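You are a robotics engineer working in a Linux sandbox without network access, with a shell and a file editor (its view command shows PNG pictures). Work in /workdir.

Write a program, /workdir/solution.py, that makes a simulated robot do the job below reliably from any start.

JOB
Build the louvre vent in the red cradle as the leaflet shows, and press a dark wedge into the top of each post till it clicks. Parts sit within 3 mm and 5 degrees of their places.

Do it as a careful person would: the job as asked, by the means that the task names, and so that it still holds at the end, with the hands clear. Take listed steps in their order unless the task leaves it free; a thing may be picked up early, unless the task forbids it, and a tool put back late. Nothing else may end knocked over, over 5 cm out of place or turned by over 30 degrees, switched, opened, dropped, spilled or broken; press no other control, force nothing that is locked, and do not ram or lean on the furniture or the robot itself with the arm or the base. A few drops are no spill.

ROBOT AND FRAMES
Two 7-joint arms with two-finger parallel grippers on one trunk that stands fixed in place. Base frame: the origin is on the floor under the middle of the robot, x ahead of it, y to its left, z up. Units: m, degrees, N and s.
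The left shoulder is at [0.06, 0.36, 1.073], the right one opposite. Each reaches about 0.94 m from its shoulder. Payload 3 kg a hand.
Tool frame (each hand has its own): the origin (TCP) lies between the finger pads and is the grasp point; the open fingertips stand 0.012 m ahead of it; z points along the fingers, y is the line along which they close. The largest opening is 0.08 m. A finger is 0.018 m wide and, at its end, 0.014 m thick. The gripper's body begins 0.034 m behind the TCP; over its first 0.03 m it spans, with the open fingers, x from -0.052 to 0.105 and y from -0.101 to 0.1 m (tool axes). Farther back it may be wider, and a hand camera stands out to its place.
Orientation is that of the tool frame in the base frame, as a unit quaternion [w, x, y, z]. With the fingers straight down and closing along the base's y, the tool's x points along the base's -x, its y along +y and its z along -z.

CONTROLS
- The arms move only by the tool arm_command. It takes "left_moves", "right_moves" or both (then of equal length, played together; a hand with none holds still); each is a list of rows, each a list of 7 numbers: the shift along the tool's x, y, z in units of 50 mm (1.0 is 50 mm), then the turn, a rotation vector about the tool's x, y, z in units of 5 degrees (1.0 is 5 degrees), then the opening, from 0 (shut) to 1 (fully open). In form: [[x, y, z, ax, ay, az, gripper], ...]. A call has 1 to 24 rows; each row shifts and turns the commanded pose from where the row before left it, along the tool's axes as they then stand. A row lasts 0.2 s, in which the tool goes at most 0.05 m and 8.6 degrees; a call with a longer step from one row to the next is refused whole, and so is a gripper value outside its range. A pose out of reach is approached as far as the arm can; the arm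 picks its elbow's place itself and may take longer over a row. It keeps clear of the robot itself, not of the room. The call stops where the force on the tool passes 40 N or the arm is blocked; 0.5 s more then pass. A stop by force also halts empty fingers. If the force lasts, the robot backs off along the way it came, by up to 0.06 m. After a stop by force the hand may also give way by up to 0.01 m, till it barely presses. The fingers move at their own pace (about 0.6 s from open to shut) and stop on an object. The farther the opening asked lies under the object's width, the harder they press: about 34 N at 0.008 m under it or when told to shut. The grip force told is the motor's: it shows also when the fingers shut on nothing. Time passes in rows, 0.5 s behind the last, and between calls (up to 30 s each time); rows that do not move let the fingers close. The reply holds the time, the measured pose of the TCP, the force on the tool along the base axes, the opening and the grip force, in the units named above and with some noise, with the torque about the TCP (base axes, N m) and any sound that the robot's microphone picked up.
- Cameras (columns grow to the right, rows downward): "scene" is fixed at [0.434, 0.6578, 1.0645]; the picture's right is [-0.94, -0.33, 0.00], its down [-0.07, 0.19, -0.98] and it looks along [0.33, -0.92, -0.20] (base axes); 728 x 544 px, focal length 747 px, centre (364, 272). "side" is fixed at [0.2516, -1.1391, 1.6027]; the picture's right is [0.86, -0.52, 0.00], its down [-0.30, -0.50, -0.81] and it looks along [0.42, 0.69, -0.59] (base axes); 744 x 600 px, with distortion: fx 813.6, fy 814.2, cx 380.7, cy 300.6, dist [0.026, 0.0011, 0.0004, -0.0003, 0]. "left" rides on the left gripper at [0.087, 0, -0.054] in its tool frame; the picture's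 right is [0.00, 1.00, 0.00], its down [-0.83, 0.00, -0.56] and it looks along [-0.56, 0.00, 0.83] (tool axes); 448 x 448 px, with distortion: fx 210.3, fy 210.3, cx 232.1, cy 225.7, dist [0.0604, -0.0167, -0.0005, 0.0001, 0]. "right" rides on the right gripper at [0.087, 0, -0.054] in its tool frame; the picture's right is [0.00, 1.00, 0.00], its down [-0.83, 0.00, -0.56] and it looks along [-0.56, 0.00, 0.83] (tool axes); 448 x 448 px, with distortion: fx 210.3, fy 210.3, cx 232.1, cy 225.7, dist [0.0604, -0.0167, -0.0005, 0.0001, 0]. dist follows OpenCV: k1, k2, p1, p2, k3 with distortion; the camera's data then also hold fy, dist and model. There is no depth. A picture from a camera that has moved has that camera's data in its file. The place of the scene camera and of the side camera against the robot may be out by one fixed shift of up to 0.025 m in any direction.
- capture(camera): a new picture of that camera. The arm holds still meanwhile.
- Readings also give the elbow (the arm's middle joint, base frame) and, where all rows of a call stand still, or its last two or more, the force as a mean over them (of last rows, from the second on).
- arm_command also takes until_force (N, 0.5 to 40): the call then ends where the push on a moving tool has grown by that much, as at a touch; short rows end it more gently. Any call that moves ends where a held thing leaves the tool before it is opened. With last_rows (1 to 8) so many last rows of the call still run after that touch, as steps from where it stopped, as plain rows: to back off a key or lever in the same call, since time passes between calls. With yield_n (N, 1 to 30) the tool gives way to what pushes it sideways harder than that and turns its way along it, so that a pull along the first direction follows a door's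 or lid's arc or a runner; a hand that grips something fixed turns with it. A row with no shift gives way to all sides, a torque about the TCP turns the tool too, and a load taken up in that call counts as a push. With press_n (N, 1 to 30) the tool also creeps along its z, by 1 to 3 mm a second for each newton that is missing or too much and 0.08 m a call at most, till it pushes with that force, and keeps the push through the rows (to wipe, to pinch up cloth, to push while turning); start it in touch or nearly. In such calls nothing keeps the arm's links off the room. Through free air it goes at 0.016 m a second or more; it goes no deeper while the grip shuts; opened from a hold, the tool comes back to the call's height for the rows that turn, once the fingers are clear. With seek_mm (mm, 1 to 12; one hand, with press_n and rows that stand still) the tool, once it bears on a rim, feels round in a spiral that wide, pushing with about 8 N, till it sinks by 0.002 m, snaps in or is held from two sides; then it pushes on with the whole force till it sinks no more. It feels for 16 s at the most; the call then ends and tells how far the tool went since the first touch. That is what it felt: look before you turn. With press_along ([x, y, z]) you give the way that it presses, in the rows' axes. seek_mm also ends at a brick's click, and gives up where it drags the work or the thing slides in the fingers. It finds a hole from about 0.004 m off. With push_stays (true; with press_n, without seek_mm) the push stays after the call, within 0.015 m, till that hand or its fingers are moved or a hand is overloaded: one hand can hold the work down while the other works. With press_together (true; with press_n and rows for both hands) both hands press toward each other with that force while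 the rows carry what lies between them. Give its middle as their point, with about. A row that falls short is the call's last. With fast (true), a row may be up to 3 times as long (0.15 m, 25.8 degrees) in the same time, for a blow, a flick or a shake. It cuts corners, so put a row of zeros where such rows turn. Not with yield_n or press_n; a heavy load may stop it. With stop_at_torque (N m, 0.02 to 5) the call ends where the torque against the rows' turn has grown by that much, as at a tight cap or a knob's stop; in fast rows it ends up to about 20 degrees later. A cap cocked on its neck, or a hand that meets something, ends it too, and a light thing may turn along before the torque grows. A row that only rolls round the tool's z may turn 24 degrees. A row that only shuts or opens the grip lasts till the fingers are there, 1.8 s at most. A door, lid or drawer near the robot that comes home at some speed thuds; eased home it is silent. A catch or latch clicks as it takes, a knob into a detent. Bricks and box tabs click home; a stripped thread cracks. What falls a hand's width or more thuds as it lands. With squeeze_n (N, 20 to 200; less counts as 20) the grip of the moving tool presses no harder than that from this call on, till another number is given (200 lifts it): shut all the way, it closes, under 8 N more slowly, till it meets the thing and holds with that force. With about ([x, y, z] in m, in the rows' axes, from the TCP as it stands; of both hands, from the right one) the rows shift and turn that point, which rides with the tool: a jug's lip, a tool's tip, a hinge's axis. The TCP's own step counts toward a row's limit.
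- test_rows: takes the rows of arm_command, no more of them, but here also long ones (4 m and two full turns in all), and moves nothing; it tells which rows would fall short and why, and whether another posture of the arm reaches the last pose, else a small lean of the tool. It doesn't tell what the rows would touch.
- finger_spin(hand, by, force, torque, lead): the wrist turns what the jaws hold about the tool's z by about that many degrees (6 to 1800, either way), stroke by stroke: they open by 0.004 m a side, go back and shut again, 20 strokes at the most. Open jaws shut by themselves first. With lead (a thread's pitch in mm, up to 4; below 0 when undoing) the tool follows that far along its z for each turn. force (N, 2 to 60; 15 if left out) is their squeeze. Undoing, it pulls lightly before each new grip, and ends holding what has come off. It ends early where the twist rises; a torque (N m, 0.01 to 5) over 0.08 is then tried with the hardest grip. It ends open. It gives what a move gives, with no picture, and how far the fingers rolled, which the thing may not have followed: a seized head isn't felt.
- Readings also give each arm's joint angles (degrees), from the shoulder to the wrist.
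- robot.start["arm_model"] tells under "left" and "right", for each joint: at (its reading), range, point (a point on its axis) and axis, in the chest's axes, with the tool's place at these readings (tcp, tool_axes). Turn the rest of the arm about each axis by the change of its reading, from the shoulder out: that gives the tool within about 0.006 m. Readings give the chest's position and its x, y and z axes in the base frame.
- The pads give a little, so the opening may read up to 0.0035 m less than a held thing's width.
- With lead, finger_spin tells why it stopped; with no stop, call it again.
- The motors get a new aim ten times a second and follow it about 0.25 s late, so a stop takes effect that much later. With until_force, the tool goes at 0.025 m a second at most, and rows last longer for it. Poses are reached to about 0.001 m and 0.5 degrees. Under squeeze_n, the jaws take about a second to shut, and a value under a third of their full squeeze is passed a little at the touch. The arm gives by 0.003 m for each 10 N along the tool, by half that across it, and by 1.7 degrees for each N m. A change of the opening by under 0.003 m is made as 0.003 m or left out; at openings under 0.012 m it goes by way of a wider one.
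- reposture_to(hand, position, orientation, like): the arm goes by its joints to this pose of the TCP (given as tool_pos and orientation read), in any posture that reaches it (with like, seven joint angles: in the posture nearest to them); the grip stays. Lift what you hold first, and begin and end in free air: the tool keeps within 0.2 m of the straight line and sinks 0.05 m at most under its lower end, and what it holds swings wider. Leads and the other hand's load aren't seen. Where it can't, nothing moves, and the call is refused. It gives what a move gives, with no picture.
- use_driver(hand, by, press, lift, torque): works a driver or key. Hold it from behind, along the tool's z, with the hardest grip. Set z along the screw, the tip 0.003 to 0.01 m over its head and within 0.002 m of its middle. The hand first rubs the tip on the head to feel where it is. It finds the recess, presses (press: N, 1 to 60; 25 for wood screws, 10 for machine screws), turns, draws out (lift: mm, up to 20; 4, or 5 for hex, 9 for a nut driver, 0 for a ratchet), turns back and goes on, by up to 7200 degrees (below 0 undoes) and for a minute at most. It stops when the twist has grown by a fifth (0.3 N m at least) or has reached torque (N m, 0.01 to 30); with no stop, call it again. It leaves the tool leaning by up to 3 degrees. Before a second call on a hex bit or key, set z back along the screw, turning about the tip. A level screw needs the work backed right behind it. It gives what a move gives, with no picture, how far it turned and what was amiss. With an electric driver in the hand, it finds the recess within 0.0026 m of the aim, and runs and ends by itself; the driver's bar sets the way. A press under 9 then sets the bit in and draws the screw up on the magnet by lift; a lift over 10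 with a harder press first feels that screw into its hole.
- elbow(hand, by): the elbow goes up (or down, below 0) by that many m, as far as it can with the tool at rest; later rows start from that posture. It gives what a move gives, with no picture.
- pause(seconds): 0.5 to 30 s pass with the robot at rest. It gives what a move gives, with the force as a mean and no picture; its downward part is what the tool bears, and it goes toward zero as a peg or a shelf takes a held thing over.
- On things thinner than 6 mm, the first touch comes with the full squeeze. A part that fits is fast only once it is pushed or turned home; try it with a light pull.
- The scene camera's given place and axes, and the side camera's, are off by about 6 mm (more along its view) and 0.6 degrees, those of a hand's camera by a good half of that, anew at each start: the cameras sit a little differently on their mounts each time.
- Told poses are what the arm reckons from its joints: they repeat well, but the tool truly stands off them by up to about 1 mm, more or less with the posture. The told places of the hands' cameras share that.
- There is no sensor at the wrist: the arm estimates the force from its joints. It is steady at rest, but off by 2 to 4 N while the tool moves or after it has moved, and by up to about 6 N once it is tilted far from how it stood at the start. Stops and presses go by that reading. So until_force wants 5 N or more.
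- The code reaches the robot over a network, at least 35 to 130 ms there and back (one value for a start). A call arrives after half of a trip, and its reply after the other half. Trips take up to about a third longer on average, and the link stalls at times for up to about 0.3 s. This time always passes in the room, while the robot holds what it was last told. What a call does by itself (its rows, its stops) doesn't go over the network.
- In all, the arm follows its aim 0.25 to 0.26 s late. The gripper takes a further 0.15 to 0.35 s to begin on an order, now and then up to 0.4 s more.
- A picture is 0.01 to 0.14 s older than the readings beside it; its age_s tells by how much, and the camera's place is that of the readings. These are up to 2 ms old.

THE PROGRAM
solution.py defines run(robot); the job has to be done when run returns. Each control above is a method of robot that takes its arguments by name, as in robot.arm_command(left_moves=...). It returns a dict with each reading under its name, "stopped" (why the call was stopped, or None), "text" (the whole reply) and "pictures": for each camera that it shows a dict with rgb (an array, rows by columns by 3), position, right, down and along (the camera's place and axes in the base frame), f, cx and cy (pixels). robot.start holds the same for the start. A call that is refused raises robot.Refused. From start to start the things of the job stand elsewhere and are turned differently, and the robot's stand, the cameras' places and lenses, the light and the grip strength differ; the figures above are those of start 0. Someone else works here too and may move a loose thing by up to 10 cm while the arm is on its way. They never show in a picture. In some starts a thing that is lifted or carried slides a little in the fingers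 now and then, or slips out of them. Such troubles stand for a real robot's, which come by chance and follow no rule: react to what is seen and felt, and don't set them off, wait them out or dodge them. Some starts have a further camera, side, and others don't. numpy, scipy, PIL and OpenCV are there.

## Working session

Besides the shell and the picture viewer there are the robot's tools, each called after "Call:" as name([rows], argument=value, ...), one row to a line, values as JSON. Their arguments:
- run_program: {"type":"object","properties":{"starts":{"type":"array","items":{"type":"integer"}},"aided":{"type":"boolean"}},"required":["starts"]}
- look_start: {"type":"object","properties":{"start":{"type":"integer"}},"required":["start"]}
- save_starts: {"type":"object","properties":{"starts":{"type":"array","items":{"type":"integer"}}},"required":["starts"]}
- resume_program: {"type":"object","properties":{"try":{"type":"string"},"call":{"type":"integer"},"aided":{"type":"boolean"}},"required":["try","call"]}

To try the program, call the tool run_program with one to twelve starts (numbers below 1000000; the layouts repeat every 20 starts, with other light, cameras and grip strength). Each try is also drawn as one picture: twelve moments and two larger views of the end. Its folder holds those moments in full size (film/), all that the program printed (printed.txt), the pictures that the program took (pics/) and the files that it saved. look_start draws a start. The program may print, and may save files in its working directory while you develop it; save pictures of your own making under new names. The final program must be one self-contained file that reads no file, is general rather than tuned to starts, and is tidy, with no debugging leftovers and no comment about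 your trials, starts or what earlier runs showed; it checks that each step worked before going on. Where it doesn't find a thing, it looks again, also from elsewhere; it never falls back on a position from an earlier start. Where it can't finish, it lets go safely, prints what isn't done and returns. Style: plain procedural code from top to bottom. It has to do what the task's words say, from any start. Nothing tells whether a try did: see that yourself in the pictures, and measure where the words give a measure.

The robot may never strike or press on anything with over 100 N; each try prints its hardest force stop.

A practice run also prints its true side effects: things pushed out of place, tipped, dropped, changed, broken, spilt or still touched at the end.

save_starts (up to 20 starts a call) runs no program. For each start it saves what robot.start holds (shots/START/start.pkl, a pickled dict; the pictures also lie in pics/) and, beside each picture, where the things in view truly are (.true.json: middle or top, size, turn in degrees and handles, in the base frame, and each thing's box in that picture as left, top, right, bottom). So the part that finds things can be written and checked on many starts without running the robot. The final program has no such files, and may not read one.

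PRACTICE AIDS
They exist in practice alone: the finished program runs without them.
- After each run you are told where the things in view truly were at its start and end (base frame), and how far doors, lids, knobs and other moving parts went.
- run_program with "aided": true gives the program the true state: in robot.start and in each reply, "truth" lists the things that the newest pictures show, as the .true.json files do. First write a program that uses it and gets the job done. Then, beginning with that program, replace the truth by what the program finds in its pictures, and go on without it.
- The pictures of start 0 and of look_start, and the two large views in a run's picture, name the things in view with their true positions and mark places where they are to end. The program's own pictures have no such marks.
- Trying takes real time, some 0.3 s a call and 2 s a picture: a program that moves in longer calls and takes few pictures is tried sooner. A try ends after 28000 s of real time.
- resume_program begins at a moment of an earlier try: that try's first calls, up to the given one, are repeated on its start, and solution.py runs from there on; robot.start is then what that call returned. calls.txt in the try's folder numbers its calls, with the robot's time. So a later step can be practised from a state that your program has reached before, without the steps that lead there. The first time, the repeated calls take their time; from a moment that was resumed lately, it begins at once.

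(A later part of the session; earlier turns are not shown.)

Call:
run_program(starts=[200,203,205,206,208,210,211,212,213,215,217,218])

```text
start 200: the program ran to its end; ended at 434 s after 224 calls; force stops 0; side effects: none; picture: runs/021_start200/film.png
truly, at the start (base frame, m): red vent cradle middle [0.732, -0.197, 0.755], turned -159.0 degrees; dark bottom rail middle [0.705, -0.459, 0.76], turned -13.0 degrees; light top rail middle [0.824, -0.595, 0.759], turned -178.0 degrees; pale slat middle [0.78, 0.154, 0.804], turned -41.0 degrees; pale slat middle [0.783, 0.111, 0.804], turned -41.0 degrees; pale slat middle [0.786, 0.067, 0.804], turned -41.0 degrees; pale slat middle [0.789, 0.023, 0.804], turned -41.0 degrees; pale slat middle [0.792, -0.021, 0.804], turned -41.0 degrees; tenoned post middle [0.7, 0.151, 0.812], turned -86.0 degrees; tenoned post middle [0.712, -0.028, 0.812], turned -86.0 degrees; dark wedge middle [0.705, 0.086, 0.773], turned -86.0 degrees; dark wedge middle [0.708, 0.037, 0.773], turned -86.0 degrees; slat rack middle [0.746, 0.064, 0.754], turned -86.0 degrees; orange work shirt middle [0.723, 0.43, 0.751], its own corners (two of the hem, then the upper outer ends) [[0.88, 0.475, 0.748], [0.881, 0.383, 0.75], [0.778, 0.33, 0.75], [0.778, 0.53, 0.75]], the middle of its top edge [0.906, 0.43, 0.742], 29% lying open; vent rail board middle [0.753, -0.554, 0.744], turned -94.0 degrees
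truly, at the end (base frame, m): red vent cradle middle [0.732, -0.197, 0.755], turned -159.0 degrees; dark bottom rail middle [0.732, -0.197, 0.773], turned 21.0 degrees; light top rail middle [0.732, -0.197, 0.876], turned -159.0 degrees; pale slat middle [0.795, -0.173, 0.825], turned -114.0 degrees; pale slat middle [0.7, -0.21, 0.825], turned -114.0 degrees; pale slat middle [0.763, -0.185, 0.825], turned -114.0 degrees; pale slat middle [0.732, -0.197, 0.825], turned -114.0 degrees; pale slat middle [0.668, -0.222, 0.825], turned 66.0 degrees; tenoned post middle [0.626, -0.238, 0.829], turned 21.0 degrees; tenoned post middle [0.837, -0.157, 0.829], turned -159.0 degrees; dark wedge middle [0.626, -0.238, 0.892], turned -159.0 degrees; dark wedge middle [0.837, -0.157, 0.892], turned -159.0 degrees; orange work shirt middle [0.723, 0.43, 0.751], its own corners (two of the hem, then the upper outer ends) [[0.88, 0.475, 0.748], [0.881, 0.383, 0.75], [0.778, 0.33, 0.75], [0.778, 0.53, 0.75]], the middle of its top edge [0.906, 0.43, 0.742], 29% lying open; vent rail board middle [0.753, -0.554, 0.744], turned -94.0 degrees
The vent is built.

start 203: the program ran to its end; ended at 595 s after 287 calls; force stops 0; side effects: none; picture: runs/021_start203/film.png
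truly, at the start (base frame, m): red vent cradle middle [0.789, -0.163, 0.755], turned -28.0 degrees; dark bottom rail middle [0.813, -0.499, 0.762], turned -8.0 degrees; light top rail middle [0.802, -0.582, 0.759], turned -8.0 degrees; pale slat middle [0.81, 0.213, 0.804], turned -45.0 degrees; pale slat middle [0.81, 0.169, 0.804], turned -45.0 degrees; pale slat middle [0.81, 0.125, 0.804], turned -45.0 degrees; pale slat middle [0.81, 0.081, 0.804], turned -45.0 degrees; pale slat middle [0.81, 0.037, 0.804], turned -45.0 degrees; tenoned post middle [0.826, 0.329, 0.762], turned -92.0 degrees; tenoned post middle [0.73, 0.035, 0.812], turned -90.0 degrees; dark wedge middle [0.73, 0.15, 0.773], turned -90.0 degrees; dark wedge middle [0.73, 0.1, 0.773], turned -90.0 degrees; slat rack middle [0.77, 0.125, 0.754], turned -90.0 degrees; orange work shirt middle [0.773, 0.481, 0.75], its own corners (two of the hem, then the upper outer ends) [[0.93, 0.525, 0.749], [0.931, 0.436, 0.749], [0.829, 0.382, 0.749], [0.828, 0.58, 0.75]], the middle of its top edge [0.956, 0.481, 0.742], 29% lying open
truly, at the end (base frame, m): red vent cradle middle [0.789, -0.163, 0.755], turned -28.0 degrees; dark bottom rail middle [0.789, -0.163, 0.773], turned -28.0 degrees; light top rail middle [0.789, -0.163, 0.876], turned -28.0 degrees; pale slat middle [0.789, -0.163, 0.825], turned 17.0 degrees; pale slat middle [0.849, -0.195, 0.825], turned -163.0 degrees; pale slat middle [0.759, -0.147, 0.825], turned -163.0 degrees; pale slat middle [0.729, -0.131, 0.825], turned -163.0 degrees; pale slat middle [0.819, -0.179, 0.825], turned -163.0 degrees; tenoned post middle [0.889, -0.217, 0.829], turned -28.0 degrees; tenoned post middle [0.69, -0.11, 0.829], turned -28.0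 degrees; dark wedge middle [0.69, -0.11, 0.892], turned -28.0 degrees; dark wedge middle [0.889, -0.217, 0.892], turned 152.0 degrees
The vent is built.

start 205: the program ran to its end; ended at 646 s after 327 calls; force stops 0; side effects: none; picture: runs/021_start205/film.png
truly, at the start (base frame, m): red vent cradle middle [0.808, -0.195, 0.755], turned -157.0 degrees; dark bottom rail middle [0.825, -0.395, 0.762], turned 7.0 degrees; light top rail middle [0.782, -0.486, 0.759], turned 7.0 degrees; pale slat middle [0.845, 0.256, 0.804], turned -54.0 degrees; pale slat middle [0.838, 0.213, 0.804], turned -54.0 degrees; pale slat middle [0.83, 0.169, 0.804], turned -54.0 degrees; pale slat middle [0.823, 0.126, 0.804], turned -54.0 degrees; pale slat middle [0.816, 0.082, 0.804], turned -54.0 degrees; tenoned post middle [0.766, 0.271, 0.812], turned -99.0 degrees; tenoned post middle [0.699, -0.009, 0.753], turned 132.0 degrees; dark wedge middle [0.756, 0.207, 0.773], turned -99.0 degrees; dark wedge middle [0.747, 0.158, 0.773], turned -99.0 degrees; slat rack middle [0.791, 0.176, 0.754], turned -99.0 degrees
truly, at the end (base frame, m): red vent cradle middle [0.808, -0.195, 0.755], turned -157.0 degrees; dark bottom rail middle [0.808, -0.196, 0.773], turned 23.0 degrees; light top rail middle [0.808, -0.196, 0.876], turned 23.0 degrees; pale slat middle [0.839, -0.182, 0.825], turned -111.0 degrees; pale slat middle [0.87, -0.168, 0.825], turned -111.0 degrees; pale slat middle [0.777, -0.209, 0.825], turned -111.0 degrees; pale slat middle [0.808, -0.196, 0.825], turned -111.0 degrees; pale slat middle [0.745, -0.223, 0.825], turned -111.0 degrees; tenoned post middle [0.704, -0.241, 0.829], turned 23.0 degrees; tenoned post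 middle [0.912, -0.151, 0.829], turned 24.0 degrees; dark wedge middle [0.704, -0.241, 0.892], turned -157.0 degrees; dark wedge middle [0.912, -0.151, 0.892], turned 24.0 degrees
The vent is built.

start 206: the program ran to its end; ended at 449 s after 201 calls; force stops 0; side effects: none; picture: runs/021_start206/film.png
truly, at the start (base frame, m): red vent cradle middle [0.75, -0.058, 0.755], turned -173.0 degrees; dark bottom rail middle [0.721, -0.321, 0.762], turned 13.0 degrees; light top rail middle [0.769, -0.448, 0.759], turned -8.0 degrees; pale slat middle [0.781, 0.302, 0.804], turned -46.0 degrees; pale slat middle [0.78, 0.258, 0.804], turned -46.0 degrees; pale slat middle [0.78, 0.214, 0.804], turned -46.0 degrees; pale slat middle [0.779, 0.17, 0.804], turned -46.0 degrees; pale slat middle [0.778, 0.126, 0.804], turned -46.0 degrees; tenoned post middle [0.701, 0.306, 0.812], turned -91.0 degrees; tenoned post middle [0.698, 0.126, 0.812], turned -91.0 degrees; dark wedge middle [0.7, 0.241, 0.773], turned -91.0 degrees; dark wedge middle [0.699, 0.191, 0.773], turned -91.0 degrees; vent rail board middle [0.775, -0.407, 0.744], turned -98.0 degrees; slat rack middle [0.74, 0.215, 0.754], turned -91.0 degrees
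truly, at the end (base frame, m): red vent cradle middle [0.75, -0.058, 0.755], turned -173.0 degrees; dark bottom rail middle [0.75, -0.058, 0.773], turned 7.0 degrees; light top rail middle [0.75, -0.058, 0.876], turned 7.0 degrees; pale slat middle [0.75, -0.058, 0.825], turned 52.0 degrees; pale slat middle [0.784, -0.054, 0.825], turned 52.0 degrees; pale slat middle [0.682, -0.067, 0.825], turned -128.0 degrees; pale slat middle [0.716, -0.063, 0.825], turned 52.0 degrees; pale slat middle [0.817, -0.05, 0.825], turned -128.0 degrees; tenoned post middle [0.638, -0.072, 0.829], turned 7.0 degrees; tenoned post middle [0.862, -0.044, 0.829], turned -173.0 degrees; dark wedge middle [0.638, -0.072, 0.892], turned 8.0 degrees; dark wedge middle [0.862, -0.044, 0.892], turned -173.0 degrees; orange work shirt middle [0.723, 0.58, 0.751], its own corners (two of the hem, then the upper outer ends) [[0.881, 0.625, 0.748], [0.881, 0.533, 0.75], [0.778, 0.48, 0.75], [0.778, 0.68, 0.75]], the middle of its top edge [0.906, 0.58, 0.742], 29% lying open
truly, parts that move: brown spares carton back bottom flap turns from 90 (shut) to 0 (open) degrees: 0 at the start, 0 to 0 on the way, 0 at the end
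The vent is built.

start 208: the program ran to its end; ended at 1075 s after 526 calls; force stops 0; side effects: none; picture: runs/021_start208/film.png
truly, at the start (base frame, m): red vent cradle middle [0.758, -0.16, 0.755], turned 71.0 degrees; dark bottom rail middle [0.837, -0.405, 0.762], turned 173.0 degrees; light top rail middle [0.882, -0.54, 0.758], turned -2.0 degrees; pale slat middle [0.814, 0.257, 0.804], turned -45.0 degrees; pale slat middle [0.813, 0.213, 0.804], turned -45.0 degrees; pale slat middle [0.813, 0.169, 0.804], turned -45.0 degrees; pale slat middle [0.813, 0.125, 0.804], turned -45.0 degrees; pale slat middle [0.813, 0.081, 0.804], turned -45.0 degrees; tenoned post middle [0.631, 0.137, 0.753], turned -179.0 degrees; tenoned post middle [0.733, 0.079, 0.812], turned -90.0 degrees; dark wedge middle [0.733, 0.194, 0.773], turned -90.0 degrees; dark wedge middle [0.733, 0.144, 0.773], turned -90.0 degrees; slat rack middle [0.773, 0.169, 0.754], turned -90.0 degrees; orange work shirt middle [0.773, 0.53, 0.751], its own corners (two of the hem, then the upper outer ends) [[0.93, 0.576, 0.748], [0.93, 0.484, 0.75], [0.828, 0.43, 0.75], [0.828, 0.631, 0.75]], the middle of its top edge [0.956, 0.53, 0.742], 29% lying open
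truly, at the end (base frame, m): red vent cradle middle [0.758, -0.16, 0.755], turned 71.0 degrees; dark bottom rail middle [0.758, -0.16, 0.773], turned -109.0 degrees; light top rail middle [0.881, -0.536, 0.762], turned -3.0 degrees; pale slat middle [0.736, -0.224, 0.825], turned -64.0 degrees; pale slat middle [0.747, -0.192, 0.825], turned -64.0 degrees; pale slat middle [0.758, -0.16, 0.825], turned -64.0 degrees; pale slat middle [0.78, -0.095, 0.825], turned -64.0 degrees; pale slat middle [0.769, -0.128, 0.825], turned -64.0 degrees; tenoned post middle [0.795, -0.053, 0.829], turned 71.0 degrees; tenoned post middle [0.721, -0.267, 0.829], turned -108.0 degrees; dark wedge middle [0.734, 0.195, 0.773], turned -90.0 degrees; dark wedge middle [0.734, 0.145, 0.773], turned -90.0 degrees
truly, parts that move: brown spares carton back bottom flap turns from 90 (shut) to 0 (open) degrees: 0 at the start, 0 to 0 on the way, 0 at the end
the slat has slipped out of the fingers
the fingers did not get hold of the top rail
the top rail is not to be found
the top rail is not to be found
the top rail is not to be found
the top rail is not where it was
the top rail is not to be found
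the top rail is not to be found
no arm can bring the top rail to its seat
the top rail is not to be found
the top rail is not where it was
the top rail is not to be found
Not done, because the top rail does not come to sit: top rail on bottom rail, wedge on top rail

start 210: the program ran to its end; ended at 566 s after 297 calls; force stops 0; side effects: none; picture: runs/021_start210/film.png
truly, at the start (base frame, m): red vent cradle middle [0.746, -0.191, 0.755], turned 47.0 degrees; dark bottom rail middle [0.747, -0.416, 0.762], turned 173.0 degrees; light top rail middle [0.854, -0.533, 0.759], turned 170.0 degrees; pale slat middle [0.753, 0.265, 0.804], turned -43.0 degrees; pale slat middle [0.754, 0.221, 0.804], turned -43.0 degrees; pale slat middle [0.755, 0.177, 0.804], turned -43.0 degrees; pale slat middle [0.757, 0.133, 0.804], turned -43.0 degrees; pale slat middle [0.758, 0.089, 0.804], turned -43.0 degrees; tenoned post middle [0.655, 0.4, 0.765], turned 82.0 degrees; tenoned post middle [0.678, 0.084, 0.812], turned -88.0 degrees; dark wedge middle [0.675, 0.199, 0.773], turned -88.0 degrees; dark wedge middle [0.676, 0.149, 0.773], turned -88.0 degrees; vent rail board middle [0.802, -0.474, 0.744], turned -92.0 degrees
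truly, at the end (base frame, m): red vent cradle middle [0.746, -0.191, 0.755], turned 47.0 degrees; dark bottom rail middle [0.746, -0.191, 0.773], turned -133.0 degrees; light top rail middle [0.746, -0.191, 0.876], turned -133.0 degrees; pale slat middle [0.723, -0.216, 0.825], turned -88.0 degrees; pale slat middle [0.746, -0.191, 0.825], turned -88.0 degrees; pale slat middle [0.792, -0.141, 0.825], turned 92.0 degrees; pale slat middle [0.769, -0.166, 0.825], turned -88.0 degrees; pale slat middle [0.7, -0.241, 0.825], turned 92.0 degrees; tenoned post middle [0.823, -0.108, 0.829], turned -133.0 degrees; tenoned post middle [0.669, -0.274, 0.829], turned -133.0 degrees; dark wedge middle [0.823, -0.108, 0.892], turned -133.0 degrees; dark wedge middle [0.669, -0.274, 0.892], turned -133.0 degrees; orange work shirt middle [0.723, 0.53, 0.751], its own corners (two of the hem, then the upper outer ends) [[0.881, 0.575, 0.749], [0.881, 0.483, 0.75], [0.778, 0.43, 0.75], [0.778, 0.63, 0.75]], the middle of its top edge [0.906, 0.53, 0.742], 29% lying open
the cradle is not where it was
the top rail has slipped out of the fingers
The vent is built.

start 211: the program ran to its end; ended at 404 s after 193 calls; force stops 0; side effects: none; picture: runs/021_start211/film.png
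truly, at the start (base frame, m): red vent cradle middle [0.763, 0.008, 0.755], turned -30.0 degrees; dark bottom rail middle [0.792, -0.269, 0.762], turned 14.0 degrees; light top rail middle [0.776, -0.393, 0.759], turned 11.0 degrees; pale slat middle [0.76, 0.363, 0.804], turned -45.0 degrees; pale slat middle [0.76, 0.319, 0.804], turned -45.0 degrees; pale slat middle [0.76, 0.275, 0.804], turned -45.0 degrees; pale slat middle [0.76, 0.231, 0.804], turned -45.0 degrees; pale slat middle [0.76, 0.187, 0.804], turned -45.0 degrees; tenoned post middle [0.68, 0.365, 0.812], turned -90.0 degrees; tenoned post middle [0.68, 0.185, 0.812], turned -90.0 degrees; dark wedge middle [0.68, 0.3, 0.773], turned -90.0 degrees; dark wedge middle [0.68, 0.25, 0.773], turned -90.0 degrees; slat rack middle [0.72, 0.275, 0.754], turned -90.0 degrees; orange work shirt middle [0.723, 0.63, 0.751], its own corners (two of the hem, then the upper outer ends) [[0.88, 0.676, 0.748], [0.88, 0.584, 0.75], [0.778, 0.53, 0.75], [0.778, 0.731, 0.75]], the middle of its top edge [0.906, 0.63, 0.742], 29% lying open
truly, at the end (base frame, m): red vent cradle middle [0.763, 0.008, 0.755], turned -30.0 degrees; dark bottom rail middle [0.763, 0.008, 0.773], turned -30.0 degrees; light top rail middle [0.763, 0.008, 0.876], turned -30.0 degrees; pale slat middle [0.821, -0.026, 0.825], turned 15.0 degrees; pale slat middle [0.792, -0.009, 0.825], turned 15.0 degrees; pale slat middle [0.704, 0.042, 0.825], turned -165.0 degrees; pale slat middle [0.733, 0.025, 0.825], turned -165.0 degrees; pale slat middle [0.763, 0.008, 0.825], turned 15.0 degrees; tenoned post middle [0.665, 0.065, 0.829], turned 150.0 degrees; tenoned post middle [0.86, -0.049, 0.829], turned -30.0 degrees; dark wedge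 middle [0.86, -0.049, 0.892], turned -30.0 degrees; dark wedge middle [0.665, 0.065, 0.892], turned -30.0 degrees; slat rack middle [0.72, 0.275, 0.754], turned -90.0 degrees
truly, parts that move: brown spares carton right bottom flap turns from 90 (shut) to 0 (open) degrees: -0 at the start, -0 to -0 on the way, -0 at the end; brown spares carton back bottom flap turns from 90 (shut) to 0 (open) degrees: 0 at the start, 0 to 0 on the way, 0 at the end
The vent is built.

start 212: the program ran to its end; ended at 440 s after 232 calls; force stops 0; side effects: none; picture: runs/021_start212/film.png
truly, at the start (base frame, m): red vent cradle middle [0.737, -0.221, 0.755], turned 60.0 degrees; dark bottom rail middle [0.739, -0.516, 0.762], turned 22.0 degrees; light top rail middle [0.77, -0.594, 0.759], turned 22.0 degrees; pale slat middle [0.76, 0.163, 0.804], turned -45.0 degrees; pale slat middle [0.76, 0.119, 0.804], turned -45.0 degrees; pale slat middle [0.76, 0.075, 0.804], turned -45.0 degrees; pale slat middle [0.76, 0.031, 0.804], turned -45.0 degrees; pale slat middle [0.76, -0.013, 0.804], turned -45.0 degrees; tenoned post middle [0.567, 0.137, 0.753], turned -17.0 degrees; tenoned post middle [0.566, 0.042, 0.753], turned -17.0 degrees; dark wedge middle [0.68, 0.1, 0.773], turned -90.0 degrees; dark wedge middle [0.68, 0.05, 0.773], turned -90.0 degrees; slat rack middle [0.72, 0.075, 0.754], turned -90.0 degrees; vent rail board middle [0.755, -0.555, 0.744], turned -68.0 degrees
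truly, at the end (base frame, m): red vent cradle middle [0.737, -0.221, 0.755], turned 60.0 degrees; dark bottom rail middle [0.737, -0.221, 0.773], turned 60.0 degrees; light top rail middle [0.737, -0.221, 0.876], turned 60.0 degrees; pale slat middle [0.771, -0.162, 0.825], turned -75.0 degrees; pale slat middle [0.754, -0.192, 0.825], turned -75.0 degrees; pale slat middle [0.737, -0.221, 0.825], turned -75.0 degrees; pale slat middle [0.72, -0.251, 0.825], turned -75.0 degrees; pale slat middle [0.703, -0.28, 0.825], turned -75.0 degrees; tenoned post middle [0.68, -0.319, 0.829], turned -121.0 degrees; tenoned post middle [0.794, -0.124, 0.829], turned -120.0 degrees; dark wedge middle [0.794, -0.124, 0.892], turned -120.0 degrees; dark wedge middle [0.68, -0.319, 0.892], turned -121.0 degrees; orange work shirt middle [0.723, 0.43, 0.751], its own corners (two of the hem, then the upper outer ends) [[0.88, 0.475, 0.748], [0.881, 0.383, 0.75], [0.778, 0.33, 0.75], [0.778, 0.53, 0.75]], the middle of its top edge [0.906, 0.43, 0.742], 29% lying open
The vent is built.

start 213: the program ran to its end; ended at 403 s after 203 calls; force stops 0; side effects: none; picture: runs/021_start213/film.png
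truly, at the start (base frame, m): red vent cradle middle [0.732, -0.148, 0.755], turned 22.0 degrees; dark bottom rail middle [0.832, -0.417, 0.762], turned 179.0 degrees; light top rail middle [0.766, -0.535, 0.757], turned -14.0 degrees; pale slat middle [0.769, 0.26, 0.804], turned -42.0 degrees; pale slat middle [0.771, 0.216, 0.804], turned -42.0 degrees; pale slat middle [0.773, 0.172, 0.804], turned -42.0 degrees; pale slat middle [0.775, 0.128, 0.804], turned -42.0 degrees; pale slat middle [0.778, 0.084, 0.804], turned -42.0 degrees; tenoned post middle [0.577, 0.241, 0.753], turned 36.0 degrees; tenoned post middle [0.698, 0.079, 0.812], turned -87.0 degrees; dark wedge middle [0.692, 0.194, 0.773], turned -87.0 degrees; dark wedge middle [0.695, 0.144, 0.773], turned -87.0 degrees; slat rack middle [0.733, 0.17, 0.754], turned -87.0 degrees; orange work shirt middle [0.723, 0.53, 0.751], its own corners (two of the hem, then the upper outer ends) [[0.88, 0.576, 0.748], [0.88, 0.484, 0.75], [0.778, 0.43, 0.75], [0.778, 0.631, 0.75]], the middle of its top edge [0.906, 0.53, 0.742], 29% lying open
truly, at the end (base frame, m): red vent cradle middle [0.732, -0.148, 0.755], turned 22.0 degrees; dark bottom rail middle [0.732, -0.148, 0.773], turned -158.0 degrees; light top rail middle [0.732, -0.148, 0.876], turned 22.0 degrees; pale slat middle [0.795, -0.123, 0.825], turned -113.0 degrees; pale slat middle [0.732, -0.148, 0.825], turned 67.0 degrees; pale slat middle [0.7, -0.16, 0.825], turned 67.0 degrees; pale slat middle [0.669, -0.173, 0.825], turned 67.0 degrees; pale slat middle [0.764, -0.135, 0.825], turned -113.0 degrees; tenoned post middle [0.837, -0.106, 0.829], turned 22.0 degrees; tenoned post middle [0.627, -0.189, 0.829], turned -158.0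 degrees; dark wedge middle [0.627, -0.189, 0.892], turned 22.0 degrees; dark wedge middle [0.837, -0.106, 0.892], turned -158.0 degrees; orange work shirt middle [0.723, 0.53, 0.751], its own corners (two of the hem, then the upper outer ends) [[0.88, 0.576, 0.748], [0.88, 0.484, 0.75], [0.778, 0.43, 0.75], [0.778, 0.631, 0.75]], the middle of its top edge [0.906, 0.53, 0.742], 29% lying open; vent rail board middle [0.76, -0.442, 0.744], turned -98.0 degrees
The vent is built.

start 215: the program ran to its end; ended at 549 s after 273 calls; force stops 0; side effects: none; picture: runs/021_start215/film.png
truly, at the start (base frame, m): red vent cradle middle [0.751, -0.11, 0.755], turned -65.0 degrees; dark bottom rail middle [0.825, -0.338, 0.762], turned -173.0 degrees; light top rail middle [0.891, -0.488, 0.759], turned -168.0 degrees; pale slat middle [0.806, 0.312, 0.804], turned -42.0 degrees; pale slat middle [0.808, 0.268, 0.804], turned -42.0 degrees; pale slat middle [0.81, 0.224, 0.804], turned -42.0 degrees; pale slat middle [0.812, 0.18, 0.804], turned -42.0 degrees; pale slat middle [0.815, 0.136, 0.804], turned -42.0 degrees; tenoned post middle [0.701, 0.439, 0.771], turned -1.0 degrees; tenoned post middle [0.735, 0.13, 0.812], turned -87.0 degrees; dark wedge middle [0.729, 0.245, 0.773], turned -87.0 degrees; dark wedge middle [0.732, 0.195, 0.773], turned -87.0 degrees; slat rack middle [0.77, 0.222, 0.754], turned -87.0 degrees
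truly, at the end (base frame, m): red vent cradle middle [0.751, -0.11, 0.755], turned -65.0 degrees; dark bottom rail middle [0.751, -0.11, 0.773], turned 115.0 degrees; light top rail middle [0.751, -0.11, 0.876], turned -65.0 degrees; pale slat middle [0.78, -0.172, 0.825], turned 160.0 degrees; pale slat middle [0.765, -0.141, 0.825], turned -20.0 degrees; pale slat middle [0.751, -0.11, 0.825], turned 160.0 degrees; pale slat middle [0.722, -0.048, 0.825], turned -20.0 degrees; pale slat middle [0.737, -0.079, 0.825], turned 160.0 degrees; tenoned post middle [0.799, -0.212, 0.829], turned 115.0 degrees; tenoned post middle [0.703, -0.008, 0.829], turned -65.0 degrees; dark wedge middle [0.799, -0.212, 0.892], turned 115.0 degrees; dark wedge middle [0.703, -0.008, 0.892], turned -65.0 degrees
truly, parts that move: brown spares carton right bottom flap turns from 90 (shut) to 0 (open) degrees: -0 at the start, -0 to -0 on the way, -0 at the end; brown spares carton back bottom flap turns from 90 (shut) to 0 (open) degrees: 0 at the start, 0 to 0 on the way, 0 at the end
the slat has slipped out of the fingers
The vent is built.

start 217: the program ran to its end; ended at 523 s after 276 calls; force stops 0; side effects: none; picture: runs/021_start217/film.png
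truly, at the start (base frame, m): red vent cradle middle [0.756, -0.121, 0.755], turned 102.0 degrees; dark bottom rail middle [0.814, -0.422, 0.762], turned -18.0 degrees; light top rail middle [0.741, -0.474, 0.759], turned 163.0 degrees; pale slat middle [0.775, 0.292, 0.804], turned -48.0 degrees; pale slat middle [0.772, 0.248, 0.804], turned -48.0 degrees; pale slat middle [0.77, 0.204, 0.804], turned -48.0 degrees; pale slat middle [0.768, 0.16, 0.804], turned -48.0 degrees; pale slat middle [0.765, 0.116, 0.804], turned -48.0 degrees; tenoned post middle [0.587, 0.303, 0.753], turned 26.0 degrees; tenoned post middle [0.685, 0.118, 0.812], turned -93.0 degrees; dark wedge middle [0.691, 0.233, 0.773], turned -93.0 degrees; dark wedge middle [0.689, 0.183, 0.773], turned -93.0 degrees; slat rack middle [0.73, 0.206, 0.754], turned -93.0 degrees; vent rail board middle [0.801, -0.462, 0.744], turned -108.0 degrees
truly, at the end (base frame, m): red vent cradle middle [0.756, -0.121, 0.755], turned 102.0 degrees; dark bottom rail middle [0.756, -0.121, 0.773], turned 102.0 degrees; light top rail middle [0.756, -0.121, 0.876], turned -78.0 degrees; pale slat middle [0.756, -0.121, 0.825], turned -33.0 degrees; pale slat middle [0.763, -0.154, 0.825], turned -33.0 degrees; pale slat middle [0.742, -0.055, 0.825], turned -33.0 degrees; pale slat middle [0.77, -0.188, 0.825], turned -33.0 degrees; pale slat middle [0.749, -0.088, 0.825], turned -33.0 degrees; tenoned post middle [0.78, -0.232, 0.829], turned 102.0 degrees; tenoned post middle [0.733, -0.011, 0.829], turned -78.0 degrees; dark wedge middle [0.733, -0.011, 0.892], turned -78.0 degrees; dark wedge middle [0.78, -0.232, 0.892], turned -78.0 degrees; orange work shirt middle [0.723, 0.58, 0.751], its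 own corners (two of the hem, then the upper outer ends) [[0.881, 0.625, 0.748], [0.881, 0.533, 0.75], [0.778, 0.48, 0.75], [0.778, 0.68, 0.75]], the middle of its top edge [0.906, 0.58, 0.742], 29% lying open
truly, parts that move: brown spares carton back bottom flap turns from 90 (shut) to 0 (open) degrees: 0 at the start, 0 to 0 on the way, 0 at the end
the top rail has slipped out of the fingers
The vent is built.

start 218: the program ran to its end; ended at 624 s after 290 calls; force stops 0; side effects: none; picture: runs/021_start218/film.png
truly, at the start (base frame, m): red vent cradle middle [0.837, -0.168, 0.755], turned -49.0 degrees; dark bottom rail middle [0.8, -0.462, 0.762], turned -9.0 degrees; light top rail middle [0.84, -0.585, 0.759], turned 151.0 degrees; pale slat middle [0.81, 0.213, 0.804], turned -45.0 degrees; pale slat middle [0.81, 0.169, 0.804], turned -45.0 degrees; pale slat middle [0.81, 0.125, 0.804], turned -45.0 degrees; pale slat middle [0.81, 0.081, 0.804], turned -45.0 degrees; pale slat middle [0.81, 0.037, 0.804], turned -45.0 degrees; tenoned post middle [0.734, 0.349, 0.764], turned -89.0 degrees; tenoned post middle [0.73, 0.035, 0.812], turned -90.0 degrees; dark wedge middle [0.73, 0.15, 0.773], turned -90.0 degrees; dark wedge middle [0.73, 0.1, 0.773], turned -90.0 degrees; slat rack middle [0.77, 0.125, 0.754], turned -90.0 degrees
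truly, at the end (base frame, m): red vent cradle middle [0.835, -0.169, 0.755], turned -50.0 degrees; dark bottom rail middle [0.835, -0.169, 0.773], turned -49.0 degrees; light top rail middle [0.835, -0.169, 0.876], turned 131.0 degrees; pale slat middle [0.857, -0.195, 0.825], turned -4.0 degrees; pale slat middle [0.813, -0.143, 0.825], turned -4.0 degrees; pale slat middle [0.791, -0.117, 0.825], turned -4.0 degrees; pale slat middle [0.835, -0.169, 0.825], turned -4.0 degrees; pale slat middle [0.879, -0.221, 0.825], turned -4.0 degrees; tenoned post middle [0.908, -0.255, 0.829], turned -49.0 degrees; tenoned post middle [0.761, -0.083, 0.829], turned 131.0 degrees; dark wedge middle [0.761, -0.083, 0.892], turned -49.0 degrees; dark wedge middle [0.908, -0.255, 0.892], turned 131.0 degrees
truly, parts that move: brown spares carton left bottom flap turns from 90 (shut) to 0 (open) degrees: 0 at the start, 0 to 0 on the way, 0 at the end
The vent is built.
```

```bash
cd /workdir; ls runs | tail -20; cat runs/021_start208/printed.txt | cut -c1-220 | tail -60; wc -l src/*
```

```text
019_start44
019_start50
019_start52
019_start53
019_start54
019_start56
019_start57
020_start49
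021_start200
021_start203
021_start205
021_start206
021_start208
021_start210
021_start211
021_start212
021_start213
021_start215
021_start217
021_start218
the slat has slipped out of the fingers
the fingers did not get hold of the top rail
the top rail is not to be found
the top rail is not to be found
the top rail is not to be found
the top rail is not where it was
the top rail is not to be found
the top rail is not to be found
no arm can bring the top rail to its seat
the top rail is not to be found
the top rail is not where it was
the top rail is not to be found
Not done, because the top rail does not come to sit: top rail on bottom rail, wedge on top rail
  303 src/1_shapes.py
  339 src/2_vision.py
  220 src/3_plan.py
  167 src/4_move.py
  198 src/5_track.py
  327 src/6_job.py
 1554 total
```

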